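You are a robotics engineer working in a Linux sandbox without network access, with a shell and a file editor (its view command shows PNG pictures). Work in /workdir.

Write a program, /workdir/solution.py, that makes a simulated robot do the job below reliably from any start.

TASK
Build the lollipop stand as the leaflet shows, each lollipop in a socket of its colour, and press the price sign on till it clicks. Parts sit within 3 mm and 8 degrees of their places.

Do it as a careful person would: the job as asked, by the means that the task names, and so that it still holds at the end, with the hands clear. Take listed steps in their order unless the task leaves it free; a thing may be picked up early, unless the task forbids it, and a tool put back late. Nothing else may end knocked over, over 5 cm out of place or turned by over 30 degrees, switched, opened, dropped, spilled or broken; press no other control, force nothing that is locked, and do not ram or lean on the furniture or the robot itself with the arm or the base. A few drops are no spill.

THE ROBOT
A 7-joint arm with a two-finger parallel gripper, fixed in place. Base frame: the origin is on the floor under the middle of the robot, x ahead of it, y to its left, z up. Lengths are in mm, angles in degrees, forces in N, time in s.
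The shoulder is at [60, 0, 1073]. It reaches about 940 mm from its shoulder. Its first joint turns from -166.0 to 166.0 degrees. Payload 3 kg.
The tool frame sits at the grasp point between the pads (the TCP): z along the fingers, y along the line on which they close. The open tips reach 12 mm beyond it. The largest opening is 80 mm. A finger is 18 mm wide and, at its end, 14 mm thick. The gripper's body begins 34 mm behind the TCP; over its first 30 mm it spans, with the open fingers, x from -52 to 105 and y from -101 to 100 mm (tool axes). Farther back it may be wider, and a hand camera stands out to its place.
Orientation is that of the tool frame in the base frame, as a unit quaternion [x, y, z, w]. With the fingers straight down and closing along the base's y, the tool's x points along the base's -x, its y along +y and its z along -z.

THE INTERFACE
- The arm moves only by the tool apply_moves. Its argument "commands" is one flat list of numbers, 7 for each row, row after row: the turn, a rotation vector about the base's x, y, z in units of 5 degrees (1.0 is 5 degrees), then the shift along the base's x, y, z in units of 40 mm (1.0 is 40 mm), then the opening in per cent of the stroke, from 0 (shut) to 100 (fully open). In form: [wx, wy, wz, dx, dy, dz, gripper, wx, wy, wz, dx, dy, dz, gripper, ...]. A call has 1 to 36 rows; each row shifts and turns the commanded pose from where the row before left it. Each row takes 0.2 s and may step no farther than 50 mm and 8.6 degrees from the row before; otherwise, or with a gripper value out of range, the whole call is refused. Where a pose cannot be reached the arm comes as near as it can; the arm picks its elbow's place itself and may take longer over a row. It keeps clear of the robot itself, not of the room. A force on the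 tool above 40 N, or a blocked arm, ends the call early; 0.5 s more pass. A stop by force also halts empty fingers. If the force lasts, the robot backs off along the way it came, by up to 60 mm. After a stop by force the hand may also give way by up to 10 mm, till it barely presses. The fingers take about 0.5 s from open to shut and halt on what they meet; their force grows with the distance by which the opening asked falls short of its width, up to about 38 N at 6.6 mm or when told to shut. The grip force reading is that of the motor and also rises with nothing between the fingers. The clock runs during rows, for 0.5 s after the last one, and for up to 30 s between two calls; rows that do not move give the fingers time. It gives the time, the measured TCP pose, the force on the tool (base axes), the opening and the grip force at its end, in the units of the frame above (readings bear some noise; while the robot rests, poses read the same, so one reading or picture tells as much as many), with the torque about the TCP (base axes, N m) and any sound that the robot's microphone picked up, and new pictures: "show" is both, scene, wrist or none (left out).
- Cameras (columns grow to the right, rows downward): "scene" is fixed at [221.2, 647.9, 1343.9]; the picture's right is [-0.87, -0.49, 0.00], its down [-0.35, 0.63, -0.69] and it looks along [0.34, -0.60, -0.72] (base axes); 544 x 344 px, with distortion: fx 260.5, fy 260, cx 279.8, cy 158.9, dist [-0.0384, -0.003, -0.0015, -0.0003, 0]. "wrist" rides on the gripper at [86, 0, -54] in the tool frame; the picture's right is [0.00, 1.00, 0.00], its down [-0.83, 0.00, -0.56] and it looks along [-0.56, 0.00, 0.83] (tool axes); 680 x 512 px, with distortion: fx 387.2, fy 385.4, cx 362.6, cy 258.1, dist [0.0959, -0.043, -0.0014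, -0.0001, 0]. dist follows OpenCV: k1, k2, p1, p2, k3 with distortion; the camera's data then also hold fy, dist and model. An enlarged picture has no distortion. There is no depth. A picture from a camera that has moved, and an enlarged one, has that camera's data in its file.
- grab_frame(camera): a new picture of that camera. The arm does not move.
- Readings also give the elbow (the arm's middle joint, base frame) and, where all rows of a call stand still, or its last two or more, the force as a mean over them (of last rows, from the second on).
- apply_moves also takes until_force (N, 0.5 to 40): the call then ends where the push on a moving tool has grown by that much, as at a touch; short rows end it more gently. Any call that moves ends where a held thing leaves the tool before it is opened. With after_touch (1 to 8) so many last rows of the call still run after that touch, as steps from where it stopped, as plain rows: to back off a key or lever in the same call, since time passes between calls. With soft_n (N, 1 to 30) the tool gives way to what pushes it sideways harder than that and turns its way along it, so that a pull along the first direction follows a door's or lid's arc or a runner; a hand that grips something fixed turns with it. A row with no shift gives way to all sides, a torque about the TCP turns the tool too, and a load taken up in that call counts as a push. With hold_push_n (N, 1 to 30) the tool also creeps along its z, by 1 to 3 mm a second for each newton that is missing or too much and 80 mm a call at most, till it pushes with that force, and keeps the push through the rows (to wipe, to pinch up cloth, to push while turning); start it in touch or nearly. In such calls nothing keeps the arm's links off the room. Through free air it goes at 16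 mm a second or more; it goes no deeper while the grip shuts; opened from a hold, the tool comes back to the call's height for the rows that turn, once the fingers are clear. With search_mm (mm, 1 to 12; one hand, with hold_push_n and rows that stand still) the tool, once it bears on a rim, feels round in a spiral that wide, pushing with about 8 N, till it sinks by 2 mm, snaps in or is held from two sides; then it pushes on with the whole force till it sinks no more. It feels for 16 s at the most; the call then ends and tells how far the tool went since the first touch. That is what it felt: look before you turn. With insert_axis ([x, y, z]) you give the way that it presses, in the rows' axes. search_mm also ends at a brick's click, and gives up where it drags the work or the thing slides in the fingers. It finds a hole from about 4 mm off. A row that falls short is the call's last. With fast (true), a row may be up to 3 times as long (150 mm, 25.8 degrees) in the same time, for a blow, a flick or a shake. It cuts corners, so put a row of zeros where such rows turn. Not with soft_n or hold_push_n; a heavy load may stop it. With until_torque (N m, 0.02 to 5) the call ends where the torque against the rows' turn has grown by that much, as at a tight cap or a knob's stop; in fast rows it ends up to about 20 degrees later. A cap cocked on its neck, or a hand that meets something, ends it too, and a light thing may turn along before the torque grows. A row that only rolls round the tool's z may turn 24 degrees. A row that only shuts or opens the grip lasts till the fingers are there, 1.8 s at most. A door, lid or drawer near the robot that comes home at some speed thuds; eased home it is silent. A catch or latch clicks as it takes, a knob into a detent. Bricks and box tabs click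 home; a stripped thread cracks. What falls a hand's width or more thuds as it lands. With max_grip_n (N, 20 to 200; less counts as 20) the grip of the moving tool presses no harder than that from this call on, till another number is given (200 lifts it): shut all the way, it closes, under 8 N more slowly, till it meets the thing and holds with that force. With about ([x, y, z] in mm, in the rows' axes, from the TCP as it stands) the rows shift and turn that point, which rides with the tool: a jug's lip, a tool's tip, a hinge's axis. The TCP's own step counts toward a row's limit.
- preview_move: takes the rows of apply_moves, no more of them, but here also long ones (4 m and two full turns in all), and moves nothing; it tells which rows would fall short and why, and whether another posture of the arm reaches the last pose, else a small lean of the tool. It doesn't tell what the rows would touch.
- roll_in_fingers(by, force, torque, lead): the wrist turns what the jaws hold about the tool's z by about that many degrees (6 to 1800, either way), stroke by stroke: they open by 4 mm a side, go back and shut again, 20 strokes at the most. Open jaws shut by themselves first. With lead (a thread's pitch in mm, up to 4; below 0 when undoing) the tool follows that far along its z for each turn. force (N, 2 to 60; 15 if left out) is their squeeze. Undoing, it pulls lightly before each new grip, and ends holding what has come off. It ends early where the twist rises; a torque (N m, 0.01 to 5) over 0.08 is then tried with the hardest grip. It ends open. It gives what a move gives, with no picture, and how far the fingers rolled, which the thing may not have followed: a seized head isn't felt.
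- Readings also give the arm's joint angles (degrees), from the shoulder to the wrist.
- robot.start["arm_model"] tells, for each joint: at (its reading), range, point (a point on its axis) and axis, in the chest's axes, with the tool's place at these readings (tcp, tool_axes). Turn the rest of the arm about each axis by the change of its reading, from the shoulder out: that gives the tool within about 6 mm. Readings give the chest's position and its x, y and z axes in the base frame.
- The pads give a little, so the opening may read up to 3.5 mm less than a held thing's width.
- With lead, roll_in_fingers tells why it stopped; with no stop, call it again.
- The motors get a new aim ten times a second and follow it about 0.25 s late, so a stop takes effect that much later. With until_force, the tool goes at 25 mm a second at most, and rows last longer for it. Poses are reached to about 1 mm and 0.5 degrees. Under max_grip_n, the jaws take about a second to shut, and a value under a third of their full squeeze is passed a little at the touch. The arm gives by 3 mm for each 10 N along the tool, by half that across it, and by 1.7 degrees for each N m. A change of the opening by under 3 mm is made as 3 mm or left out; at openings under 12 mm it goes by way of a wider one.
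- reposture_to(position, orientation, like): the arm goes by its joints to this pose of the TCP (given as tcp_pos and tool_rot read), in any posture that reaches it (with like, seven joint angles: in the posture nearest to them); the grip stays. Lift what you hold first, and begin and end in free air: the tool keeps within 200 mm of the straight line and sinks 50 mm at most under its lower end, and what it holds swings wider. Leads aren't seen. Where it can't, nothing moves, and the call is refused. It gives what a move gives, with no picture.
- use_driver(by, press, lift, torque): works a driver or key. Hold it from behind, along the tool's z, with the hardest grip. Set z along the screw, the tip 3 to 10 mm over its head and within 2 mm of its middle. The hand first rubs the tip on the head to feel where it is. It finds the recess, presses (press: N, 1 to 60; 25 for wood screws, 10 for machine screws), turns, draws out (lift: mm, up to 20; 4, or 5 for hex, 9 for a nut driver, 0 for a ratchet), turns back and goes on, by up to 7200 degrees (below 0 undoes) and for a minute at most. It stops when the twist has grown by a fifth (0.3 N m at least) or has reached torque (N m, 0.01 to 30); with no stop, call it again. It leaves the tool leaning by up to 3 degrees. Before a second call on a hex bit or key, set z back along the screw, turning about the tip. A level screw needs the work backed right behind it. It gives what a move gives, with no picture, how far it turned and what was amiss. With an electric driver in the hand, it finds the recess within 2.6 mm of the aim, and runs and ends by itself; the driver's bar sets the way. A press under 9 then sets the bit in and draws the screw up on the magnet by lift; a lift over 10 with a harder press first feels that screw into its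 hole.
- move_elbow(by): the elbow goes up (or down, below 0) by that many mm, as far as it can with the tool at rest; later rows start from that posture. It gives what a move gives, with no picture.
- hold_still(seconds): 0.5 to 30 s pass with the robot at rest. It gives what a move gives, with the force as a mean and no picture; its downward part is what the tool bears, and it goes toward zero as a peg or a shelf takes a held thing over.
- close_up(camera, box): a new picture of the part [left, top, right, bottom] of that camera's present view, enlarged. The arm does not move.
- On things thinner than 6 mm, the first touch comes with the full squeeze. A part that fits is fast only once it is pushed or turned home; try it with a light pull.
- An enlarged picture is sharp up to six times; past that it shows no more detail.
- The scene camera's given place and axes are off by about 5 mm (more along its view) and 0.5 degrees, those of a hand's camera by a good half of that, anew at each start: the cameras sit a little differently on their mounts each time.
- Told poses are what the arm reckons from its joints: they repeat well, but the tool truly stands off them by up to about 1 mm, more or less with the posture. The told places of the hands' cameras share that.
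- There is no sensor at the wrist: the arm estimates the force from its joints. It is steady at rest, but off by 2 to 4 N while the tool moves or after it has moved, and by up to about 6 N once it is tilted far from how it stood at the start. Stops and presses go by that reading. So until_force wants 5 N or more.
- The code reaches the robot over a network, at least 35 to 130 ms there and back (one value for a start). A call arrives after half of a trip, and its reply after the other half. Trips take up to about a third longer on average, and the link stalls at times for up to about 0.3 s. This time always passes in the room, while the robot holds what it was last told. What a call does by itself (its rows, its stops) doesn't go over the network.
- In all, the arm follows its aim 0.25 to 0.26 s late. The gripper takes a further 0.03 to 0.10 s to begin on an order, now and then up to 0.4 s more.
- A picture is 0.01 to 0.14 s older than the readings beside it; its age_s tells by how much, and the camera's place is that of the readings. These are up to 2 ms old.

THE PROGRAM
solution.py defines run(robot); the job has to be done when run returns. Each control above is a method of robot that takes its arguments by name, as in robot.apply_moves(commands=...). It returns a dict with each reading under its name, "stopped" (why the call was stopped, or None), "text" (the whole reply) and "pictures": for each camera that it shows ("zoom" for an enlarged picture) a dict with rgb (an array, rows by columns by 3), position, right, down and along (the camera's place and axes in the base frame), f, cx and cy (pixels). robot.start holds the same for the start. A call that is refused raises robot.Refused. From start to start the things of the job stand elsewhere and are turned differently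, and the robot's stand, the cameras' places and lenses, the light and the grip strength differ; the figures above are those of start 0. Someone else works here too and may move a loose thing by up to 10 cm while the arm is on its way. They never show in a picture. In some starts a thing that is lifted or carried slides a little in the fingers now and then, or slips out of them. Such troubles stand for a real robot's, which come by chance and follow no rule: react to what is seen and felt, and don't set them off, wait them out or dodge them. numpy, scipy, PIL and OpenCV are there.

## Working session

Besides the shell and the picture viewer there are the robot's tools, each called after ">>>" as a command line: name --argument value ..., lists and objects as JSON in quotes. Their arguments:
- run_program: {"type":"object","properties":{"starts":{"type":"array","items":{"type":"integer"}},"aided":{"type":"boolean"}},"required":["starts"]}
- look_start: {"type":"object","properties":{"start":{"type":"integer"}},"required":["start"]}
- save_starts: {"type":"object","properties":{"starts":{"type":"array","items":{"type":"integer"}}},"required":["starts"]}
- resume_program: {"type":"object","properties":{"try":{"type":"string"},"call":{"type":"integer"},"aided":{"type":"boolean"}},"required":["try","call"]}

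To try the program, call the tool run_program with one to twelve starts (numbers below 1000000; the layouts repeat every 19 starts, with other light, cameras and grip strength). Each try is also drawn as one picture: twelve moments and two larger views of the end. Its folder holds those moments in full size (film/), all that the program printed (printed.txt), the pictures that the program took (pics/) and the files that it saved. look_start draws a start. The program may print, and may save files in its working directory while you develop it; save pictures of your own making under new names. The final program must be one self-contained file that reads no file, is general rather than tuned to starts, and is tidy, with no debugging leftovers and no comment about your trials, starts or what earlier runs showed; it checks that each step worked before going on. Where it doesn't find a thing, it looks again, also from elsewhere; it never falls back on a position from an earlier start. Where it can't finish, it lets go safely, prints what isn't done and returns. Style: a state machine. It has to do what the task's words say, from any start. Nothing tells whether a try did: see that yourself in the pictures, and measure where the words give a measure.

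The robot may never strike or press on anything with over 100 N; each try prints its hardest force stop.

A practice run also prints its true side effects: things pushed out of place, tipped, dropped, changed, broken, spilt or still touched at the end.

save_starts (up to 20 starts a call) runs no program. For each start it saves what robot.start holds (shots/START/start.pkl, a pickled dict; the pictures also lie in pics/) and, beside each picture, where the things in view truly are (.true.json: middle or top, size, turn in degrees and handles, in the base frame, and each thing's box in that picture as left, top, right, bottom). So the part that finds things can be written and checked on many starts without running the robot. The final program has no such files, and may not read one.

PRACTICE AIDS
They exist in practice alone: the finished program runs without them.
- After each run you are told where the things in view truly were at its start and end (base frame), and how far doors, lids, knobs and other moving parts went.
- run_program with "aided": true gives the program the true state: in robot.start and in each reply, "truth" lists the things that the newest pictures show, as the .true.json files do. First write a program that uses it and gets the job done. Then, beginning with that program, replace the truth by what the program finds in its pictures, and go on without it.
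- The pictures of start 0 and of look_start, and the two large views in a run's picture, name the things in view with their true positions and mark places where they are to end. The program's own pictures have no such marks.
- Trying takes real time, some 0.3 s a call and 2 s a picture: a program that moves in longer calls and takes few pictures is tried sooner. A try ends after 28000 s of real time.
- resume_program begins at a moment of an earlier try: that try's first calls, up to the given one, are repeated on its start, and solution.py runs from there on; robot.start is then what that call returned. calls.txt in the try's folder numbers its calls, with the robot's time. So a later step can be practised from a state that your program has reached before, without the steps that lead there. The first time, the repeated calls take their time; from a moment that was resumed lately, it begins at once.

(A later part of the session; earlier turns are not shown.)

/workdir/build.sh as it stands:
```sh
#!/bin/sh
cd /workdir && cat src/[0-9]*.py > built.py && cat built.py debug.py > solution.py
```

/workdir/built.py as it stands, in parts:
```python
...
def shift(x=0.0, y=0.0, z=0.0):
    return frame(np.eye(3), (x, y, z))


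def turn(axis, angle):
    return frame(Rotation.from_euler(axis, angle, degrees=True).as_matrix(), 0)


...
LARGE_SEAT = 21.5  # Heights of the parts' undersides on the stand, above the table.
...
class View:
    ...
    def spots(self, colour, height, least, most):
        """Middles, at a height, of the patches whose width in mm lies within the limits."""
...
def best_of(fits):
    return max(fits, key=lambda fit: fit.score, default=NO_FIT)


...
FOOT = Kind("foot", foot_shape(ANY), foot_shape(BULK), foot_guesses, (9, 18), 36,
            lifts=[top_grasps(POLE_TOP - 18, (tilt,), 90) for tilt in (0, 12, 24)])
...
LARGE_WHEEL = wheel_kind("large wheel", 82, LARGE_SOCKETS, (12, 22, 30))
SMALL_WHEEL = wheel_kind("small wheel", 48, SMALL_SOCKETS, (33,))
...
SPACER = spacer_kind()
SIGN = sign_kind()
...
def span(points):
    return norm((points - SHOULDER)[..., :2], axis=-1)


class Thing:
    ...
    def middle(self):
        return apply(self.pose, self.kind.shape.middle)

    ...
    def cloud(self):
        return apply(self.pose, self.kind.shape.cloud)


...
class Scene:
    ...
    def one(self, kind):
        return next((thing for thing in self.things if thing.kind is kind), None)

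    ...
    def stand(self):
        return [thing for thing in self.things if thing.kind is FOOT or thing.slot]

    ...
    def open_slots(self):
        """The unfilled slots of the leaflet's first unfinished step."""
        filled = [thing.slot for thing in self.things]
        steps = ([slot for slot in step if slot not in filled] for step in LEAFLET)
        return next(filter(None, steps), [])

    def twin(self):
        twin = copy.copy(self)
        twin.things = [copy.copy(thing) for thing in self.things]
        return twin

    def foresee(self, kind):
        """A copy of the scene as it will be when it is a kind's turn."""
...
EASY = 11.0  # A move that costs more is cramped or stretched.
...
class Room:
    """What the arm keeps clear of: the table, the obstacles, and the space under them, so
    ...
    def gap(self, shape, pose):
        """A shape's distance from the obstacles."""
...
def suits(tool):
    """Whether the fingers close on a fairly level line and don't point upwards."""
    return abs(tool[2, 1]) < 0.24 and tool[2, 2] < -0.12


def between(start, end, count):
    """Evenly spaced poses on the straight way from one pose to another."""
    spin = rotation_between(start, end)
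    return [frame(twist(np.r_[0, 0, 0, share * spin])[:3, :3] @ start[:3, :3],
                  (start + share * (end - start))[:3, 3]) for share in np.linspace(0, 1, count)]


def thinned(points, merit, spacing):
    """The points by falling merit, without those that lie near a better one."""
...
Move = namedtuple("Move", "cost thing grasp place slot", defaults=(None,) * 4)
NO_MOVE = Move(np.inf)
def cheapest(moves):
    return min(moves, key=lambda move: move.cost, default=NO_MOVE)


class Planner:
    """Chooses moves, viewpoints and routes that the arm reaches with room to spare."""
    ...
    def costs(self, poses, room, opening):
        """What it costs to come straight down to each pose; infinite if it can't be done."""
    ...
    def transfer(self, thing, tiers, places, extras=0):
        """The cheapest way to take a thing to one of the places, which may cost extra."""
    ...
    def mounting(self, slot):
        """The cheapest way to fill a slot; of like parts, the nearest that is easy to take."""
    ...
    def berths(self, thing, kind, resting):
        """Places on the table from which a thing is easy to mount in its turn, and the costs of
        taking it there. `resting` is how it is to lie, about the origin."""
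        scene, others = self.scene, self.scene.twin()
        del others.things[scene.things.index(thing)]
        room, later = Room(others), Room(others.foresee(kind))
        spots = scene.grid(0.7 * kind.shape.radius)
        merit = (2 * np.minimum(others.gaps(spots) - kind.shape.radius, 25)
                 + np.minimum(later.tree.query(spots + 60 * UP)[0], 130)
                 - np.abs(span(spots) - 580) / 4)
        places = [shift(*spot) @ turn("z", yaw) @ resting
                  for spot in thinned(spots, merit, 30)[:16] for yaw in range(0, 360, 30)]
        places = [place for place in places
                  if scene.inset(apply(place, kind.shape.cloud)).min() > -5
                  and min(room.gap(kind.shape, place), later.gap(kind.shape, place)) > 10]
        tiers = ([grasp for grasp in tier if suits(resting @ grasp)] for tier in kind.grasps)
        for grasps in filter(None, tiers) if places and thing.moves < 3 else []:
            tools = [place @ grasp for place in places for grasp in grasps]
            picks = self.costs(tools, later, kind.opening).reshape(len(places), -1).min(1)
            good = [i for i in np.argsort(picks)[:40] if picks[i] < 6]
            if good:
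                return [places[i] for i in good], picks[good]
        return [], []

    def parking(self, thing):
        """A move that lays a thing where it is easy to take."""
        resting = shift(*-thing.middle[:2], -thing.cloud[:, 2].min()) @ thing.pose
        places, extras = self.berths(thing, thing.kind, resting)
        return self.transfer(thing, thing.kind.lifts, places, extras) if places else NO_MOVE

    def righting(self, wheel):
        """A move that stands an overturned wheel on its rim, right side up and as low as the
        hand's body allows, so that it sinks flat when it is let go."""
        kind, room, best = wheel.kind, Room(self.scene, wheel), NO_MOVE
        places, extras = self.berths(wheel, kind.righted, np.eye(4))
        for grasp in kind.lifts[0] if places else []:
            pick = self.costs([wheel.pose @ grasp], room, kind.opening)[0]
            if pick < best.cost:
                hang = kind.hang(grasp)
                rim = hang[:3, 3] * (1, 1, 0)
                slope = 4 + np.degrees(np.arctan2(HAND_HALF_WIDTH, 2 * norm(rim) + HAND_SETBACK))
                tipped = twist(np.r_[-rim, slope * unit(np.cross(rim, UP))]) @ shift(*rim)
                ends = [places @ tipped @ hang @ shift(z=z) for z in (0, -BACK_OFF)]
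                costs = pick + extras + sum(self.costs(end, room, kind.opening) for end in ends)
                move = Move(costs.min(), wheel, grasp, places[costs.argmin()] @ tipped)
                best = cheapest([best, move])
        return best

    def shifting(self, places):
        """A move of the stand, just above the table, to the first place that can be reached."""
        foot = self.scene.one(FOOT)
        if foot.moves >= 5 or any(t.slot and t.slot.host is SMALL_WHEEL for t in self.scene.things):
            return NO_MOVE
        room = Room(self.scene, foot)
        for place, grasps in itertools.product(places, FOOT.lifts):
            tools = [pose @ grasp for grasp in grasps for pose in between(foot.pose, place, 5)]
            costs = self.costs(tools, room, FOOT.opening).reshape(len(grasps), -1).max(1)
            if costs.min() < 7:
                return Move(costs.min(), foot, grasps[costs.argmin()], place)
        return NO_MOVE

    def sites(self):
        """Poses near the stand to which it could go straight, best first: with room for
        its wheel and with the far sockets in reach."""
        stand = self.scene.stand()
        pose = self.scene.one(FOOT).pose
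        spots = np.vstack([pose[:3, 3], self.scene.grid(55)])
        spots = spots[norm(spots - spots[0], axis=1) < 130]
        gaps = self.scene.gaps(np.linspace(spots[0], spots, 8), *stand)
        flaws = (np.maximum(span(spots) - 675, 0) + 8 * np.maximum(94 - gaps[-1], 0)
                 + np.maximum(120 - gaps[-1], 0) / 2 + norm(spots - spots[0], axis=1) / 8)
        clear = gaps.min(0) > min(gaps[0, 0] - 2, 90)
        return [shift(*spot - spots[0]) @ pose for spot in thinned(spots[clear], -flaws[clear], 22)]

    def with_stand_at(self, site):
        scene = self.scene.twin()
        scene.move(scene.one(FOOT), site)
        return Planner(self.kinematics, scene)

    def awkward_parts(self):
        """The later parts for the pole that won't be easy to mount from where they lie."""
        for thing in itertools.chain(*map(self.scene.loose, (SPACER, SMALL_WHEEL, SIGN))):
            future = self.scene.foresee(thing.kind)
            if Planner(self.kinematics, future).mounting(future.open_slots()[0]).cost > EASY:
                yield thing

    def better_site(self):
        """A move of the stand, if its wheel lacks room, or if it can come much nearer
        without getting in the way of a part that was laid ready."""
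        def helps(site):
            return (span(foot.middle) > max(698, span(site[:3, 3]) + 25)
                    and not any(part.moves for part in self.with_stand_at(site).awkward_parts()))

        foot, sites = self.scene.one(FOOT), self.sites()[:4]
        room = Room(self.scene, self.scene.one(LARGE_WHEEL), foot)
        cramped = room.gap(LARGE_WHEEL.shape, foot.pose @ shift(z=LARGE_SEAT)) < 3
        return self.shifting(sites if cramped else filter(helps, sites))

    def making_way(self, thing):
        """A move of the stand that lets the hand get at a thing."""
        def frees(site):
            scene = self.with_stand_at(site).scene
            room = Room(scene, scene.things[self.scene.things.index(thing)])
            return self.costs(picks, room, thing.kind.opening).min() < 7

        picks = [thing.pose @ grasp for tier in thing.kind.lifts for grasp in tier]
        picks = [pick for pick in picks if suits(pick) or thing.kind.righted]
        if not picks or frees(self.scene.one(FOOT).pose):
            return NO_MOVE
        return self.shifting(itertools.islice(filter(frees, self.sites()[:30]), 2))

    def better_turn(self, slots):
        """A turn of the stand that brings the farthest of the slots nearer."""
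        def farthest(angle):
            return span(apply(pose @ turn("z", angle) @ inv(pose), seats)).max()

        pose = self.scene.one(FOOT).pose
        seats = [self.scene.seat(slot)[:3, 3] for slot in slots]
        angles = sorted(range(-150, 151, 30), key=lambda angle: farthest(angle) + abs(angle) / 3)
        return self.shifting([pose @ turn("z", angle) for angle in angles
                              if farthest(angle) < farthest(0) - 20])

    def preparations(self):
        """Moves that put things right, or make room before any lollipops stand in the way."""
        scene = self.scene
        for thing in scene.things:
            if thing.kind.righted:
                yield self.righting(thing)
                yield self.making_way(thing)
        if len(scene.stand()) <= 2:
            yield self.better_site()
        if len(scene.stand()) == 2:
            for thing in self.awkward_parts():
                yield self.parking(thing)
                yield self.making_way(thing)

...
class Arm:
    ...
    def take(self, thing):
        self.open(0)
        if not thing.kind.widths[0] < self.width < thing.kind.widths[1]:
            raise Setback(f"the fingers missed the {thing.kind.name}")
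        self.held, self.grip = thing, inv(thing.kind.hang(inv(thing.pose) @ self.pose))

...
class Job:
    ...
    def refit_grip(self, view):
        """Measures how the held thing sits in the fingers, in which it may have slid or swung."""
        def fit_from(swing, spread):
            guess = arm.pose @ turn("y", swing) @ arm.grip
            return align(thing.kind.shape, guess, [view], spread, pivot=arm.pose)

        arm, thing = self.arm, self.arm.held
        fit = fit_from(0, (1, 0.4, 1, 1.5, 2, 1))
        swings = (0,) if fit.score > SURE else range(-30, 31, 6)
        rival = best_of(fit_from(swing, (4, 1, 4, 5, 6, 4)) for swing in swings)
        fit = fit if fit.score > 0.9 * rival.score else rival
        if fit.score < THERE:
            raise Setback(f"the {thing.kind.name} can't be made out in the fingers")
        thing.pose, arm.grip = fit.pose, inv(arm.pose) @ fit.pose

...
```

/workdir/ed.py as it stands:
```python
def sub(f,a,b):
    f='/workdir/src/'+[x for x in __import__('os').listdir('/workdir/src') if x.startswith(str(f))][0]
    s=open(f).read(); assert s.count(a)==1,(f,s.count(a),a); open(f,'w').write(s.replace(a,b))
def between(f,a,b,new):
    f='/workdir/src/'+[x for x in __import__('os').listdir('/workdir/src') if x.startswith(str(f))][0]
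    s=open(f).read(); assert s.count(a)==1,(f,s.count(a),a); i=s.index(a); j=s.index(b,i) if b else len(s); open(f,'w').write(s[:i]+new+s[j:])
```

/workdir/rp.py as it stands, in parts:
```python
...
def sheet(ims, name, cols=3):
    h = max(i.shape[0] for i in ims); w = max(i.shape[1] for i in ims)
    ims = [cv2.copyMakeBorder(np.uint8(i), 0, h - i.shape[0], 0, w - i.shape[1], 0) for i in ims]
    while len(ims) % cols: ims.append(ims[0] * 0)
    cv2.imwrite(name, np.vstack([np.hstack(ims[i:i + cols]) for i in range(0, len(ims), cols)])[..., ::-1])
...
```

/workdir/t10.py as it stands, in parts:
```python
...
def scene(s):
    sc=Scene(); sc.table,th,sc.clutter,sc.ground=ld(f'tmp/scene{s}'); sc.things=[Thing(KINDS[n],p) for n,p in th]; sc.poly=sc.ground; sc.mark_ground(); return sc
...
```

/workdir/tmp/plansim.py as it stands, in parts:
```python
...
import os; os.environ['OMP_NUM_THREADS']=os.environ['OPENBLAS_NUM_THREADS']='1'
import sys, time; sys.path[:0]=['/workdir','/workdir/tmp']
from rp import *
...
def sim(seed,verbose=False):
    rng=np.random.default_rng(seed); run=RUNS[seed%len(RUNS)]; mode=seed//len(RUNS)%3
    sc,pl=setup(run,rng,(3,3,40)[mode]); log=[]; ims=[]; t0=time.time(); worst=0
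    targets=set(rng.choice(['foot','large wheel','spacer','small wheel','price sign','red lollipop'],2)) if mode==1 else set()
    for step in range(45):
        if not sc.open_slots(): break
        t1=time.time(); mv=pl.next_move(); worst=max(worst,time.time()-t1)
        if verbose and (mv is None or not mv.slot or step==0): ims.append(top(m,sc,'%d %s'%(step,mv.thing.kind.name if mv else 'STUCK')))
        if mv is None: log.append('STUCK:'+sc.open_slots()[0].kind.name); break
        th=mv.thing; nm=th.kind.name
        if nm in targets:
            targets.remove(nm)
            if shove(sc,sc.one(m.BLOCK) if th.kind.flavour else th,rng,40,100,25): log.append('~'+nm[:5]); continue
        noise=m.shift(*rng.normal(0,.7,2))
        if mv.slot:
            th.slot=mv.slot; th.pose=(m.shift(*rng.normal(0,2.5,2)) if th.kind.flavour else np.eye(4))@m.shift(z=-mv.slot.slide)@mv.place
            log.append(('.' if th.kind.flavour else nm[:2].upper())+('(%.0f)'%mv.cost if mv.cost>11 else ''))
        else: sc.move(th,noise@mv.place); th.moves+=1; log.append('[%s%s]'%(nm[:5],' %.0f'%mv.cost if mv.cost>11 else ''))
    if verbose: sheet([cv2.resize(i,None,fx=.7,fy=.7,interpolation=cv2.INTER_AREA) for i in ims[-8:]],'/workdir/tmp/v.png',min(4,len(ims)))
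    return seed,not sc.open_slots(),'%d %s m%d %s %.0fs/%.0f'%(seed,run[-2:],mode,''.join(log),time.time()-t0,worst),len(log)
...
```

>>> run_program --starts '[56,67,73]'

```text
start 56: the program ran to its end; ended at 239 s after 157 calls; force stops 0; side effects: none; picture: runs/030_start56/film.png
truly, at the start (base frame, mm): lollipop stand foot middle [553.0, 514.0, 843.0], turned 170.0 degrees; large socket wheel middle [763.0, 537.0, 757.0], turned 90.0 degrees; square spacer middle [559.0, 671.0, 762.0], turned 99.0 degrees; small socket wheel middle [830.0, 321.0, 757.0], turned -176.0 degrees; strawberry lollipop middle [364.0, 649.0, 790.0], turned -177.0 degrees; apple lollipop middle [420.0, 534.0, 790.0], turned -177.0 degrees; strawberry lollipop middle [309.0, 704.0, 790.0], turned -177.0 degrees; apple lollipop middle [366.0, 591.0, 790.0], turned -177.0 degrees; strawberry lollipop middle [317.0, 531.0, 790.0], turned -177.0 degrees; apple lollipop middle [412.0, 708.0, 790.0], turned -177.0 degrees; strawberry lollipop middle [417.0, 595.0, 790.0], turned -177.0 degrees; apple lollipop middle [311.0, 648.0, 790.0], turned -177.0 degrees; mango lollipop middle [367.0, 532.0, 790.0], turned -177.0 degrees; mango lollipop middle [361.0, 707.0, 790.0], turned -177.0 degrees; mango lollipop middle [314.0, 589.0, 790.0], turned -177.0 degrees; mango lollipop middle [416.0, 651.0, 790.0], turned -177.0 degrees
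truly, at the end (base frame, mm): lollipop stand foot middle [553.0, 514.0, 843.0], turned 170.0 degrees; large socket wheel middle [553.0, 514.0, 779.0], turned 170.0 degrees; small socket wheel middle [553.0, 514.0, 859.0], turned -100.0 degrees; strawberry lollipop middle [364.0, 649.0, 790.0], turned -177.0 degrees; apple lollipop middle [420.0, 534.0, 790.0], turned -177.0 degrees; apple lollipop middle [366.0, 591.0, 790.0], turned -177.0 degrees; strawberry lollipop middle [541.0, 443.0, 811.0], turned 83.0 degrees; apple lollipop middle [410.0, 708.0, 790.0], turned -178.0 degrees; strawberry lollipop middle [417.0, 595.0, 790.0], turned -177.0 degrees; apple lollipop middle [311.0, 648.0, 790.0], turned -177.0 degrees; mango lollipop middle [367.0, 532.0, 790.0], turned -177.0 degrees; mango lollipop middle [361.0, 707.0, 790.0], turned -177.0 degrees; mango lollipop middle [314.0, 589.0, 790.0], turned -177.0 degrees; mango lollipop middle [416.0, 651.0, 790.0], turned -177.0 degrees; price sign middle [480.0, 376.0, 752.0], turned 124.0 degrees; lollipop block middle [364.0, 620.0, 752.0], turned 3.0 degrees
Setback in PICK: the fingers missed the spacer
enough

start 67: the program ran to its end; ended at 272 s after 164 calls; force stops 0; side effects: none; picture: runs/030_start67/film.png
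truly, at the start (base frame, mm): lollipop stand foot middle [591.0, 446.0, 843.0], turned 130.0 degrees; large socket wheel middle [845.0, 368.0, 757.0], turned 79.0 degrees; square spacer middle [839.0, 202.0, 762.0], turned 155.0 degrees; small socket wheel middle [722.0, 223.0, 757.0], turned 77.0 degrees; strawberry lollipop middle [383.0, 487.0, 790.0], turned 179.0 degrees; apple lollipop middle [431.0, 369.0, 790.0], turned 179.0 degrees; strawberry lollipop middle [332.0, 546.0, 790.0], turned 179.0 degrees; apple lollipop middle [382.0, 429.0, 790.0], turned 179.0 degrees; strawberry lollipop middle [329.0, 372.0, 790.0], turned 179.0 degrees; apple lollipop middle [435.0, 543.0, 790.0], turned 179.0 degrees; strawberry lollipop middle [433.0, 430.0, 790.0], turned 179.0 degrees; apple lollipop middle [330.0, 490.0, 790.0], turned 179.0 degrees; mango lollipop middle [379.0, 370.0, 790.0], turned 179.0 degrees; mango lollipop middle [384.0, 545.0, 790.0], turned 179.0 degrees; mango lollipop middle [330.0, 430.0, 790.0], turned 179.0 degrees; mango lollipop middle [435.0, 486.0, 790.0], turned 179.0 degrees
truly, at the end (base frame, mm): lollipop stand foot middle [591.0, 446.0, 843.0], turned 130.0 degrees; large socket wheel middle [591.0, 446.0, 779.0], turned -140.0 degrees; small socket wheel middle [591.0, 446.0, 859.0], turned 130.0 degrees; strawberry lollipop middle [383.0, 487.0, 790.0], turned 179.0 degrees; apple lollipop middle [431.0, 369.0, 790.0], turned 179.0 degrees; strawberry lollipop middle [332.0, 546.0, 790.0], turned 179.0 degrees; apple lollipop middle [382.0, 429.0, 790.0], turned 179.0 degrees; strawberry lollipop middle [645.0, 492.0, 811.0], turned 129.0 degrees; apple lollipop middle [435.0, 543.0, 790.0], turned 179.0 degrees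; strawberry lollipop middle [433.0, 430.0, 790.0], turned 179.0 degrees; apple lollipop middle [330.0, 490.0, 790.0], turned 179.0 degrees; mango lollipop middle [379.0, 370.0, 790.0], turned 179.0 degrees; mango lollipop middle [384.0, 545.0, 790.0], turned 179.0 degrees; mango lollipop middle [330.0, 430.0, 790.0], turned 179.0 degrees; mango lollipop middle [435.0, 486.0, 790.0], turned 179.0 degrees; price sign middle [600.0, 277.0, 752.0], turned -168.0 degrees
enough

start 73: the program ran to its end; ended at 352 s after 232 calls; force stops 0; side effects: none; picture: runs/030_start73/film.png
truly, at the start (base frame, mm): lollipop stand foot middle [465.0, 492.0, 843.0], turned -171.0 degrees; large socket wheel middle [741.0, 533.0, 757.0], turned -113.0 degrees; square spacer middle [540.0, 706.0, 762.0], turned -140.0 degrees; small socket wheel middle [818.0, 339.0, 757.0], turned 131.0 degrees; strawberry lollipop middle [290.0, 471.0, 790.0], turned 172.0 degrees; apple lollipop middle [324.0, 348.0, 790.0], turned 172.0 degrees; strawberry lollipop middle [246.0, 535.0, 790.0], turned 172.0 degrees; apple lollipop middle [282.0, 413.0, 790.0], turned 172.0 degrees; strawberry lollipop middle [222.0, 363.0, 790.0], turned 172.0 degrees; apple lollipop middle [347.0, 520.0, 790.0], turned 172.0 degrees; strawberry lollipop middle [332.0, 408.0, 790.0], turned 172.0 degrees; apple lollipop middle [237.0, 479.0, 790.0], turned 172.0 degrees; mango lollipop middle [272.0, 355.0, 790.0], turned 172.0 degrees; mango lollipop middle [297.0, 528.0, 790.0], turned 172.0 degrees; mango lollipop middle [230.0, 420.0, 790.0], turned 172.0 degrees; mango lollipop middle [341.0, 464.0, 790.0], turned 172.0 degrees
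truly, at the end (base frame, mm): lollipop stand foot middle [465.0, 492.0, 843.0], turned -171.0 degrees; large socket wheel middle [465.0, 492.0, 779.0], turned -81.0 degrees; small socket wheel middle [466.0, 491.0, 859.0], turned -171.0 degrees; strawberry lollipop middle [290.0, 471.0, 790.0], turned 172.0 degrees; apple lollipop middle [324.0, 348.0, 790.0], turned 172.0 degrees; strawberry lollipop middle [246.0, 535.0, 790.0], turned 172.0 degrees; apple lollipop middle [282.0, 413.0, 790.0], turned 172.0 degrees; strawberry lollipop middle [477.0, 422.0, 811.0], turned 136.0 degrees; apple lollipop middle [347.0, 520.0, 790.0], turned 172.0 degrees; strawberry lollipop middle [332.0, 408.0, 790.0], turned 172.0 degrees; apple lollipop middle [237.0, 479.0, 790.0], turned 172.0 degrees; mango lollipop middle [272.0, 355.0, 790.0], turned 172.0 degrees; mango lollipop middle [297.0, 528.0, 790.0], turned 172.0 degrees; mango lollipop middle [230.0, 420.0, 790.0], turned 172.0 degrees; mango lollipop middle [341.0, 464.0, 790.0], turned 172.0 degrees; price sign middle [696.0, 348.0, 752.0], turned -150.0 degrees
Setback in PICK: the hand fell short of its aim (stopped in row 9: the arm was blocked; the commanded pose is now the measured one)
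Setback in PICK: the spacer slipped out of the fingers
Setback in CARRY: the place for the spacer is out of reach
Setback in CARRY: the place for the spacer is out of reach
enough
```

```bash
cd /workdir && ./build.sh; python3 tmp/entry.py 030; python3 lg.py 030_start56 030_start67 030_start73 | cut -c1-170; for s in 56 67 73; do echo $s $(grep -A1 " apply 1[3-9] " runs/030_start$s/log.txt | grep " apply 2 " | awk '{print $1 ":" $13}'); done; grep -B4 -A3 "blocked" runs/030_start73/log.txt | head -12 | cut -c1-130; grep -B3 "missed" runs/030_start56/log.txt | cut -c1-130
```

```text
large wheel-foot(back,across) deflection force depth swing
030_start73 1 [-0.9  0.1 -0.3  0.1 -2.6  2.3 -5.7 -2.3]
3 mean [-0.7  0.3 -0.7  0.7 -2.2  1.9 -7.1 -1.0] sd [ 0.5  0.2  0.3  0.4  0.9  0.8  1.0  1.0]
small wheel-foot(back,across) deflection force depth swing
3 mean [-0.1  0.1 -0.3  0.5 -0.7  0.6 -8.9 -0.1] sd [ 0.3  0.1  0.5  0.3  0.6  0.6  0.1  0.1]
##### /workdir/runs/030_start56
#49 ('spacer', 'cost 6.9', 'table')
#56 PICK ('spacer', 'cost 6.9', 'table') !! Setback the fingers missed the spacer
#58 ('spacer', 'cost 8.8', 'table')
#59 PICK     refresh spacer s0.11 n61 at 555.1 677.0 740.3 d -3.3 6.2 -0.0 -0.0 -0.0 -0.5
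#59 ('spacer', 'cost 5.8', 'table')
#76 ('spacer', 'cost 1.9', 'table')
##### /workdir/runs/030_start67
#47 ('spacer', 'cost 4.7', 'table')
#66 ('spacer', 'cost 3.7', 'table')
#83 ('price sign', 'cost 6.6', 'table')
##### /workdir/runs/030_start73
#47 ('spacer', 'cost 13.4', 'table')
PICK ('spacer', 'cost 13.4', 'table')  #54 apply 16 t=82.2 540.1 706.9 826.3 F -1.1 0.7 -0.1 w 48.0 q 49 65 11 64 40 20 -70 stopped in row 9: the arm was blocked; the com
#54 PICK ('spacer', 'cost 13.4', 'table') !! Setback the hand fell short of its aim (stopped in row 9: the arm was blocked; the commanded pose is now the measured one)
#56 ('spacer', 'cost 14.7', 'table')
#75 ('spacer', 'cost 2.0', 'table')
PICK ('spacer', 'cost 2.0', 'table')  #84 apply 7 t=130.9 661.6 383.8 989.1 F -1.5 0.8 1.2 w 0.0 q 26 34 0 84 33 66 76 stopped in row 5: the held thing left the tool; the
#84 PICK ('spacer', 'cost 2.0', 'table') !! Setback the spacer slipped out of the fingers
#86 SEARCH
#90 ('spacer', 'cost 0.6', 'table')
#107 ('spacer', 'cost 1.9', 'table')
#118 CARRY ('spacer', 'cost 1.9', 'table') !! Setback the place for the spacer is out of reach
#119 CARRY ('spacer', 'cost 1.9', 'table') !! Setback the place for the spacer is out of reach
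#132 ('price sign', 'cost 2.2', 'table')
#149 ('small wheel', 'cost 12.3', 'table')
56 #32:12.7 #56:0.0 #66:38.9 #83:38.9 #121:27.3 #142:13.8
67 #32:14.1 #55:38.7 #73:38.9 #90:32.0 #128:27.2 #149:13.8
73 #32:14.0 #64:38.6 #82:38.6 #97:38.6 #114:38.6 #139:32.0 #157:12.1 #196:26.9 #217:13.7
 #51 apply 6 t=79.1 540.6 705.2 854.8 F -1.5 0.5 0.4 w 48.0 q 49 61 10 66 40 22 -68  
 #52 grab_frame
    refit spacer s0.90 n225 at 540.0 705.5 739.7 d -0.0 -0.0 -0.0 -0.0 0.0 -0.0
 #53 apply 1 t=80.0 540.4 705.3 854.9 F -1.5 0.5 0.7 w 48.0 q 49 61 10 66 40 22 -68  
 #54 apply 16 t=82.2 540.1 706.9 826.3 F -1.1 0.7 -0.1 w 48.0 q 49 65 11 64 40 20 -70 stopped in row 9: the arm was blocked; the c
!! Setback the hand fell short of its aim (stopped in row 9: the arm was blocked; the commanded pose is now the measured one)
== RECOVER cpu 14 
 #55 apply 2 t=83.3 540.1 706.9 826.3 F -1.1 0.7 0.0 w 60.1 q 49 65 11 64 40 20 -70  
 #56 apply 7 t=85.2 540.1 706.1 1068.9 F -2.4 1.5 -1.0 w 60.1 q 52 43 2 67 34 37 -54  
 #54 apply 1 t=84.8 558.1 670.3 856.4 F -1.5 1.8 -0.1 w 48.3 q 51 57 3 74 -4 20 -179  
 #55 apply 15 t=88.4 558.6 671.0 784.8 F -2.2 -0.3 3.8 w 48.1 q 52 66 2 68 -2 16 -180  
 #56 apply 2 t=89.7 558.6 670.7 782.5 F -1.1 -0.6 -0.4 w 0.0 q 52 66 2 68 -2 16 -180  
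!! Setback the fingers missed the spacer
```

```bash
cd /workdir && for r in 029_start69 029_start73 029_start75 030_start56; do echo $r; grep "refit spacer" runs/$r/log.txt | head -3 | cut -c1-60; done; sed -n '/#114/,/#122/p' runs/030_start73/log.txt | grep -v "lollipop" | cut -c1-130; tail -3 tmp/ps2.txt; grep STUCK tmp/ps2.txt
```

```text
029_start69
    refit spacer s0.95 n145 at 375.7 539.5 740.0 d 0.1 -0.1 
    refit spacer s0.97 n145 at 437.0 501.8 740.2 d -0.1 -0.2
029_start73
    refit spacer s0.81 n121 at 540.0 705.8 740.0 d 0.1 0.0 0
    refit spacer s0.95 n144 at 498.4 623.7 739.8 d 0.0 -0.0 
    refit spacer s0.96 n144 at 660.1 384.1 739.7 d -0.0 -0.0
029_start75
    refit spacer s0.93 n119 at 558.8 671.2 739.9 d 0.0 0.0 0
    refit spacer s0.98 n143 at 587.9 335.8 740.4 d -0.0 -0.1
    refit spacer s0.97 n139 at 540.1 316.2 740.2 d -0.0 -0.0
030_start56
    refit spacer s0.71 n140 at 558.4 670.8 740.3 d 0.0 0.0 0
    refit spacer s0.65 n157 at 507.5 686.5 740.4 d 0.0 0.0 -
    refit spacer s0.71 n142 at 659.8 324.6 740.0 d 0.0 0.0 -
 #114 apply 2 t=175.0 625.0 407.7 781.7 F -1.2 0.7 0.9 w 38.6 q 28 51 2 86 38 51 61  
 #115 apply 4 t=176.4 624.7 408.3 811.2 F -1.8 1.2 0.2 w 38.6 q 28 48 2 88 37 52 63  
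 #116 apply 7 t=178.3 624.5 408.6 1069.8 F -0.8 -0.4 -0.4 w 38.6 q 28 28 1 82 31 75 77  
== CARRY cpu 17 
 #117 repos 0 t=182.4 635.8 324.3 1069.6 F 2.1 0.2 -0.1 w 38.6 q 37 33 0 72 -24 94 -53  
 #118 grab_frame
    refit_grip spacer s0.60 n173 at 635.9 323.4 1028.0 d 0.6 -0.0 -0.2 0.1 0.1 0.0
    refit_grip spacer s0.71 n92 at 636.6 352.4 1034.4 d -3.1 0.2 0.5 1.5 -8.1 2.2
    refit_grip spacer s0.60 n171 at 635.9 323.4 1028.0 d 0.6 -0.0 -0.2 0.1 24.1 0.1
    refit_grip spacer s0.60 n172 at 635.9 323.4 1028.0 d 0.6 -0.0 -0.2 0.1 18.1 0.1
    refit_grip spacer s0.50 n112 at 634.4 335.0 1026.2 d -2.7 0.2 1.1 0.0 -0.8 -1.7
    refit_grip spacer s0.60 n172 at 635.9 323.4 1028.0 d 0.6 -0.0 -0.2 0.1 6.1 0.1
    refit_grip spacer s0.60 n173 at 635.9 323.4 1028.0 d 0.6 -0.0 -0.2 0.1 0.1 0.1
    refit_grip spacer s0.60 n173 at 635.9 323.4 1028.0 d 0.6 -0.0 -0.2 0.1 -5.9 0.0
    refit_grip spacer s0.60 n173 at 635.9 323.4 1028.0 d 0.6 -0.0 -0.2 0.1 -11.9 0.0
    refit_grip spacer s0.60 n173 at 635.9 323.4 1028.0 d 0.6 -0.0 -0.2 0.1 -17.9 0.0
    refit_grip spacer s0.46 n185 at 635.8 320.9 1029.0 d 1.6 -0.0 -0.7 -0.1 -21.3 -0.2
    refit_grip spacer s0.41 n189 at 635.9 317.6 1030.6 d 3.1 -0.1 -1.4 -0.4 -24.0 0.1
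    refresh large wheel s0.90 n73 at 465.9 491.2 760.6 d 1.2 0.3 -0.1 0.0 0.0 0.2
== CARRY cpu 18 
!! Setback the place for the spacer is out of reach
== RECOVER cpu 18 
 #119 apply 1 t=183.5 635.8 324.3 1069.4 F 2.2 0.2 -0.2 w 38.6 q 37 33 0 72 -24 94 -53  
== CARRY cpu 18 
!! Setback the place for the spacer is out of reach
== RECOVER cpu 18 
 #120 apply 1 t=184.3 635.8 324.3 1069.5 F 2.2 0.1 -0.1 w 38.6 q 37 33 0 72 -24 94 -53  
== CARRY cpu 18 
121 reposture_to REFUSED it found no way there; nothing moved
 #122 repos 0 t=186.6 586.3 371.1 1089.7 F 0.3 0.5 -0.3 w 38.6 q 24 32 6 69 18 100 7  
512 61 m2 LA........[space 13]SPSM....PR 3s/1
513 62 m2 [foot]LA[price]........SPSM....PR 3s/1
515 64 m2 [foot]LA[price]........SPSM....PR 3s/1
384 65 m2 LA........SPSM....STUCK:price sign 3s/1
428 65 m1 LA[foot]~price[foot].~red l.......SPSM....STUCK:price sign 5s/1
```

```bash
cd /workdir && python3 - <<'EOF'
from ed import *
sub(60,'''        arm, thing = self.arm, self.arm.held
        fit = fit_from(0, (1, 0.4, 1, 1.5, 2, 1))
''','''        def credit(fit):
            return fit.score * fit.seen ** 0.25

        arm, thing = self.arm, self.arm.held
        fit = fit_from(0, (1, 0.4, 1, 1.5, 2, 1))
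''')
sub(60,'''        rival = best_of(fit_from(swing, (4, 1, 4, 5, 6, 4)) for swing in swings)
        fit = fit if fit.score > 0.9 * rival.score else rival
''','''        rival = max((fit_from(swing, (4, 1, 4, 5, 6, 4)) for swing in swings), key=credit)
        fit = fit if credit(fit) > 0.9 * credit(rival) else rival
''')
EOF
./build.sh; sleep 560; grep "STUCK\|^ok" tmp/ps2.txt; wc -l tmp/ps2.txt
```

```text
384 65 m2 LA........SPSM....STUCK:price sign 3s/1
428 65 m1 LA[foot]~price[foot].~red l.......SPSM....STUCK:price sign 5s/1
516 65 m2 LA[foot][foot][foot][foot][foot][price].......(32)STUCK:green lollipop 22s/4
565 70 m1 ~foot[foot]LA~price[foot]........SPSM....STUCK:price sign 5s/1
587 70 m2 [foot]LA[price]......[foot]..SPSM....[price][price]STUCK:price sign 22s/5
714 65 m2 [foot]LA........SPSM....STUCK:price sign 3s/1
778 63 m2 LA......[foot]..[foot]SPSM....STUCK:price sign 19s/6
780 65 m2 LA........SPSM....STUCK:price sign 3s/1
563 tmp/ps2.txt
```

```bash
cd /workdir && cat > tmp/pv.py <<'EOF'
import sys; sys.path[:0]=['/workdir','/workdir/tmp']
import plansim as P, cv2, numpy as np
rows=[]
def grab(ims,*a): rows.extend([ims[0],ims[-1]])
P.sheet=grab
for s in sys.argv[1:]:
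    print(P.sim(int(s),True)[2]); cv2.putText(rows[-2],s,(300,20),0,0.6,(255,0,0),1)
import rp; rp.sheet([r[:300] for r in rows],'/workdir/tmp/v.png',4)
EOF
python3 tmp/pv.py 384 428 516 565 587 778; grep "STUCK\|^ok" tmp/ps2.txt | tail -n +9
```

```text
384 65 m2 LA........SPSM....STUCK:price sign 5s/2
428 65 m1 LA[foot]~price[foot].~red l.......SPSM....STUCK:price sign 8s/2
516 65 m2 LA[foot][foot][foot][foot][foot][price].......(32)STUCK:green lollipop 32s/6
565 70 m1 ~foot[foot]LA~price[foot]........SPSM....STUCK:price sign 6s/1
587 70 m2 [foot]LA[price]......[foot]..SPSM....[price][price]STUCK:price sign 33s/8
778 63 m2 LA......[foot]..[foot]SPSM....STUCK:price sign 29s/10
```

View /workdir/tmp/v.png

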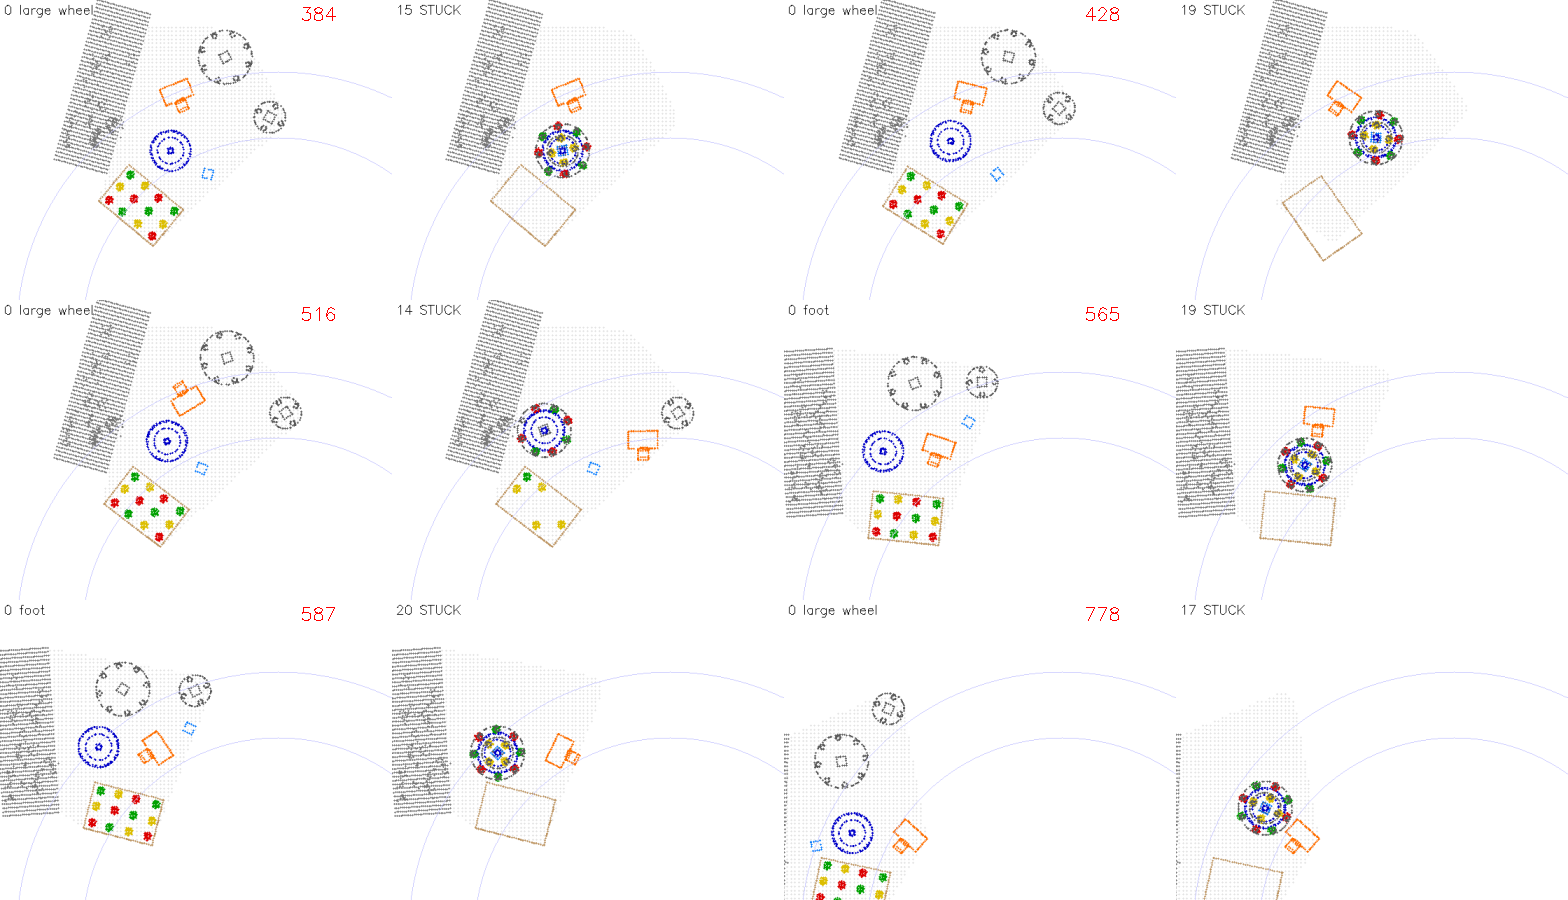

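```bash
cd /workdir && grep "STUCK\|^ok" tmp/ps2.txt | tail -n +9; cat > tmp/pd.py <<'EOF'
import sys; sys.path[:0]=['/workdir','/workdir/tmp']
import plansim as P, numpy as np
m=P.m; np.set_printoptions(precision=1,suppress=True,linewidth=170)
_p=m.Planner.parking
def parking(self,t):
    mv=_p(self,t)
    if mv.cost==np.inf:
        resting=m.shift(*-t.middle[:2],-t.cloud[:,2].min())@t.pose; pl,ex=self.berths(t,t.kind,resting); room=m.Room(self.scene,t)
        print(' park',t.kind.name,'stand',len(self.scene.stand()),'berths',len(pl),'picks',[self.costs([t.pose@g for g in tier if m.suits(t.pose@g)],room,t.kind.opening) for tier in t.kind.lifts if any(m.suits(t.pose@g) for g in tier)])
    return mv
m.Planner.parking=parking
for s in sys.argv[1:]: print(P.sim(int(s))[2])
EOF
python3 tmp/pd.py 384 428 565 516 587 778
```

```text
 park price sign stand 2 berths 40 picks [array([inf, inf]), array([inf, inf, inf, inf]), array([inf, inf, inf, inf]), array([inf, inf, inf, inf, inf, inf])]
 park price sign stand 16 berths 40 picks [array([inf, inf]), array([inf, inf, inf, inf]), array([inf, inf, inf, inf]), array([inf, inf, inf, inf, inf, inf])]
384 65 m2 LA........SPSM....STUCK:price sign 6s/2
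 park price sign stand 2 berths 40 picks [array([inf, inf]), array([inf, inf, inf, inf]), array([inf, inf, inf, inf]), array([inf, inf, inf, inf, inf, inf])]
 park price sign stand 2 berths 40 picks [array([inf, inf]), array([inf, inf, inf, inf]), array([inf, inf, inf, inf]), array([inf, inf, inf, inf, inf, inf])]
 park price sign stand 2 berths 1 picks [array([inf, inf]), array([inf, inf, 3.7, 3.5]), array([inf, inf, 9.8, 9.3]), array([inf, inf, inf, inf, inf, inf])]
 park price sign stand 16 berths 36 picks [array([inf, inf]), array([inf, inf, inf, inf]), array([inf, inf, inf, inf]), array([inf, inf, inf, inf, inf, inf])]
428 65 m1 LA[foot]~price[foot].~red l.......SPSM....STUCK:price sign 10s/2
 park price sign stand 2 berths 1 picks [array([inf, inf]), array([inf, inf, inf, 4.5]), array([inf, inf, inf, inf]), array([inf, inf, inf, inf, inf, inf])]
 park price sign stand 16 berths 40 picks [array([inf, inf]), array([inf, inf, inf, inf]), array([inf, inf, inf, inf]), array([inf, inf, inf, inf, inf, inf])]
565 70 m1 ~foot[foot]LA~price[foot]........SPSM....STUCK:price sign 8s/1
 park price sign stand 2 berths 40 picks [array([inf, inf]), array([inf, inf, inf, inf]), array([inf, inf, inf, inf]), array([inf, inf, inf, inf, inf, inf])]
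 park price sign stand 2 berths 40 picks [array([inf, inf]), array([inf, inf, inf, inf]), array([inf, inf, inf, inf]), array([inf, inf, inf, inf, inf, inf])]
 park price sign stand 2 berths 40 picks [array([inf, inf]), array([inf, inf, inf, inf]), array([inf, inf, inf, inf]), array([inf, inf, inf, inf, inf, inf])]
516 65 m2 LA[foot][foot][foot][foot][foot][price].......(32)STUCK:green lollipop 36s/7
 park price sign stand 16 berths 0 picks [array([0.1, inf]), array([0.6, inf, 1.3, inf]), array([0.9, inf, 2.4, inf]), array([inf, inf, inf, inf, inf, inf])]
587 70 m2 [foot]LA[price]......[foot]..SPSM....[price][price]STUCK:price sign 35s/8
 park spacer stand 2 berths 40 picks [array([inf, inf, inf, inf]), array([inf, inf, inf, inf, inf, inf, inf, inf]), array([inf, inf, inf, inf, inf, inf, inf, inf]), array([inf, inf, inf, inf, inf, inf, inf, inf]), array([inf, inf, inf, inf, inf, inf, inf, inf]), array([inf, inf, inf, inf, inf, inf, inf, inf]), array([inf, inf, inf, inf]), array([inf, inf, inf, inf, inf, inf, inf, inf]), array([inf, inf, inf, inf, inf, inf, inf, inf]), array([inf, inf, inf, inf, inf, inf, inf, inf]), array([inf, inf, inf, inf, inf, inf, inf, inf])]
 park spacer stand 10 berths 40 picks [array([inf, inf, inf, inf]), array([inf, inf, inf, inf, inf, inf, inf, inf]), array([inf, inf, inf, inf, inf, inf, inf, inf]), array([inf, inf, inf, inf, inf, inf, inf, inf]), array([inf, inf, inf, inf, inf, inf, inf, inf]), array([inf, inf, inf, inf, inf, inf, inf, inf]), array([inf, inf, inf, inf]), array([inf, inf, inf, inf, inf, inf, inf, inf]), array([inf, inf, inf, inf, inf, inf, inf, inf]), array([inf, inf, inf, inf, inf, inf, inf, inf]), array([inf, inf, inf, inf, inf, inf, inf, inf])]
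 park price sign stand 16 berths 7 picks [array([inf, inf]), array([inf, inf, inf, inf]), array([inf, inf, inf, inf]), array([inf, inf, inf, inf, inf, inf])]
778 63 m2 LA......[foot]..[foot]SPSM....STUCK:price sign 33s/10
```

```bash
cd /workdir && pkill -f plansim.py; grep "STUCK\|^ok" tmp/ps2.txt | tail -n +9; wc -l tmp/ps2.txt; python3 - <<'EOF'
from ed import *
between(50,'''    def parking(self, thing):''','''    def righting(''','''    def can_lift(self, thing):
        picks = [thing.pose @ grasp for tier in thing.kind.lifts for grasp in tier]
        picks = [pick for pick in picks if suits(pick) or thing.kind.righted]
        room = Room(self.scene, thing)
        return bool(picks) and self.costs(picks, room, thing.kind.opening).min() < np.inf

    def parking(self, thing):
        """A move that lays a thing where it is easy to take."""
        if not self.can_lift(thing):
            return NO_MOVE
        if thing.kind.righted:
            return self.righting(thing)
        resting = shift(*-thing.middle[:2], -thing.cloud[:, 2].min()) @ thing.pose
        places, extras = self.berths(thing, thing.kind, resting)
        return self.transfer(thing, thing.kind.lifts, places, extras) if places else NO_MOVE

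''')
between(50,'''    def shifting(self, places):''','''    def sites(self):''','''    def with_stand_at(self, site):
        scene = self.scene.twin()
        scene.move(scene.one(FOOT), site)
        return Planner(self.kinematics, scene)

    def awkward_parts(self):
        """The later parts for the pole that won't be easy to mount from where they lie."""
        for thing in itertools.chain(*map(self.scene.loose, (SPACER, SMALL_WHEEL, SIGN))):
            future = self.scene.foresee(thing.kind)
            if Planner(self.kinematics, future).mounting(future.open_slots()[0]).cost > EASY:
                yield thing

    def hindrance(self, site):
        """What it would cost to lay the later parts ready, with the stand at a site."""
        planner = self.with_stand_at(site)
        return sum(min(planner.parking(part).cost, 100) for part in planner.awkward_parts())

    def shifting(self, sites):
        """A move of the stand, just above the table: of the first few sites that can be
        reached, to the one where it is least in the way."""
        def moves():
            for site in sites:
                for grasps in FOOT.lifts:
                    way = between(foot.pose, site, 5)
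                    tools = [pose @ grasp for grasp in grasps for pose in way]
                    costs = self.costs(tools, room, FOOT.opening).reshape(len(grasps), -1).max(1)
                    if costs.min() < 7:
                        yield Move(self.hindrance(site), foot, grasps[costs.argmin()], site)
                        break

        foot = self.scene.one(FOOT)
        if foot.moves >= 5 or any(t.slot and t.slot.host is SMALL_WHEEL for t in self.scene.things):
            return NO_MOVE
        room, best = Room(self.scene, foot), NO_MOVE
        for move in itertools.islice(moves(), 4):
            best = cheapest([best, move])
            if best.cost < EASY:
                break
        return best

''')
between(50,'''        return [shift(*spot - spots[0]) @ pose for spot in thinned(spots[clear]''','''    def better_turn(''','''        return [shift(*spot - spots[0]) @ pose for spot in thinned(spots[clear], -flaws[clear], 22)]

    def better_site(self):
        """A move of the stand, if its wheel lacks room, or if it can come much nearer
        without getting much more in the way."""
        foot, sites = self.scene.one(FOOT), self.sites()[:4]
        room = Room(self.scene, self.scene.one(LARGE_WHEEL), foot)
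        if room.gap(LARGE_WHEEL.shape, foot.pose @ shift(z=LARGE_SEAT)) < 3:
            return self.shifting(sites)
        move = self.shifting(s for s in sites if span(foot.middle) > max(698, span(s[:3, 3]) + 25))
        return move if move.thing and move.cost < self.hindrance(foot.pose) + EASY else NO_MOVE

    def making_way(self, thing):
        """A move of the stand after which a thing can be laid ready."""
        def frees(site):
            planner = self.with_stand_at(site)
            return planner.parking(planner.scene.things[index]).cost < 1.5 * EASY

        index = self.scene.things.index(thing)
        return self.shifting(filter(frees, self.sites()))

''')
sub(50,'''                yield self.righting(thing)
''','''                yield self.parking(thing)
''')
sub(50,'''        return self.shifting([pose @ turn("z", angle) for angle in angles
                              if farthest(angle) < farthest(0) - 20])''','''        return self.shifting(pose @ turn("z", angle) for angle in angles
                             if farthest(angle) < farthest(0) - 20)''')
sub(50,'''        if not self.can_lift(thing):''','''        if thing.moves >= 3 or not self.can_lift(thing):''')
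sub(50,'''if places and thing.moves < 3 else []:''','''if places else []:''')
sub(50,'''spots[0], axis=1) < 130]''','''spots[0], axis=1) < 160]''')
EOF
./build.sh; awk 'length > 100' built.py; python3 tmp/plansim.py -l 384 428 565 516 587 778 714 780 15 59 1 20
```

```text
ok 652 of 660 moves 17.990909090909092
661 tmp/ps2.txt
384 65 m2 LA[foot 12][foot 14][price 16]........SPSM....PR 6s/2
428 65 m1 LA[foot]~price[price]........SPSM....PR 7s/4
516 65 m2 LA[foot][price][foot]........SPSM....PR 6s/3
565 70 m1 ~foot[foot]LA~price[price]......[foot]..SPSM....PR 21s/5
587 70 m2 [foot]LA[price]......[foot]..SPSM....[price][price]STUCK:price sign 20s/5
714 65 m2 [foot 100]LA........SPSM....STUCK:price sign 3s/1
780 65 m2 LA........SPSM....STUCK:price sign 2s/1
778 63 m2 LA......[foot 100]..[foot 22]SPSM....[price 20]PR 30s/12
15 70 m0 [foot]LA[price 14]......[foot]..SPSM....PR 20s/4
59 70 m2 LA[price][foot]......[foot]..SPSM....PR 21s/5
1 56 m0 LA[space 11][price]......[foot]..SPSM....PR 21s/8
20 75 m0 LA[space 15][price][foot][price]........SPSM....PR 5s/2
ok 9 of 12 moves 19.0
```

```bash
cd /workdir && python3 tmp/plansim.py 0 880 > tmp/ps3.txt 2>&1; grep "STUCK\|^ok\|Error" tmp/ps3.txt
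```

```text
Still running in the background as job /tmp/bash_jobs.1000/5622b93511f4 (pid 5224).
```

```bash
cd /workdir && grep "STUCK\|^ok\|Error" tmp/ps3.txt; grep " m0 " tmp/ps3.txt | awk '{print $2, $4 $5 $6 $7}' | sed 's/[0-9]*s\/[0-9]*$//; s/\([a-z]\)[0-9]*\]/\1]/g; s/([0-9]*)/!/g' | sort | uniq -c | sort -k2,2n -k1,1nr | awk '{if ($2!=p || $0 ~ /!/) print; p=$2}'
```

```text
514 63 m2 LA[space]......[foot]..SPSM....[price][price][price]STUCK:price sign 29s/7
587 70 m2 [foot]LA[price]......[foot]..SPSM....[price][price]STUCK:price sign 21s/5
714 65 m2 [foot 100]LA........SPSM....STUCK:price sign 3s/1
780 65 m2 LA........SPSM....STUCK:price sign 2s/1
834 75 m1 ~largeLA[space][price][small 18][small 20][small 19]~foot[foot 100]........SPSTUCK:small wheel 15s/4
ok 875 of 880 moves 18.027272727272727
      5 55 LA........SPSM....PR
      4 56 LA[space].......[foot].SPSM....PR
     12 57 [foot]LA[price]........SPSM....PR
     14 58 [foot]LA[price]........SPSM....PR
      7 59 LA[space]........SPSM....PR
     12 60 LA[space][price]........SPSM....PR
     14 61 LA........SPSM....PR
     14 62 [foot]LA[price]........SPSM....PR
     10 63 LA[space][price][foot]........SPSM....PR
      9 64 [foot]LA[price]........SPSM....PR
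      8 65 LA[price]........SPSM....PR
     14 66 LA[price]........SPSM....PR
     13 67 LA[price]........SPSM....PR
     14 68 LA........SPSM....PR
     14 69 LA........SPSM....PR
     10 70 [foot]LA[price]......[foot]..SPSM....PR
      1 70 [foot][large][large][large]LA![price]......[foot]..SPSM....PR
     14 71 LA........SPSM....PR
     14 72 [foot]LA[price]........SPSM....PR
     11 73 LA[space][price]........SPSM....PR
     12 74 LA........SPSM....PR
      7 75 LA[space].......[foot].SPSM....PR
      8 76 [foot]LA[price]........SPSM....PR
```

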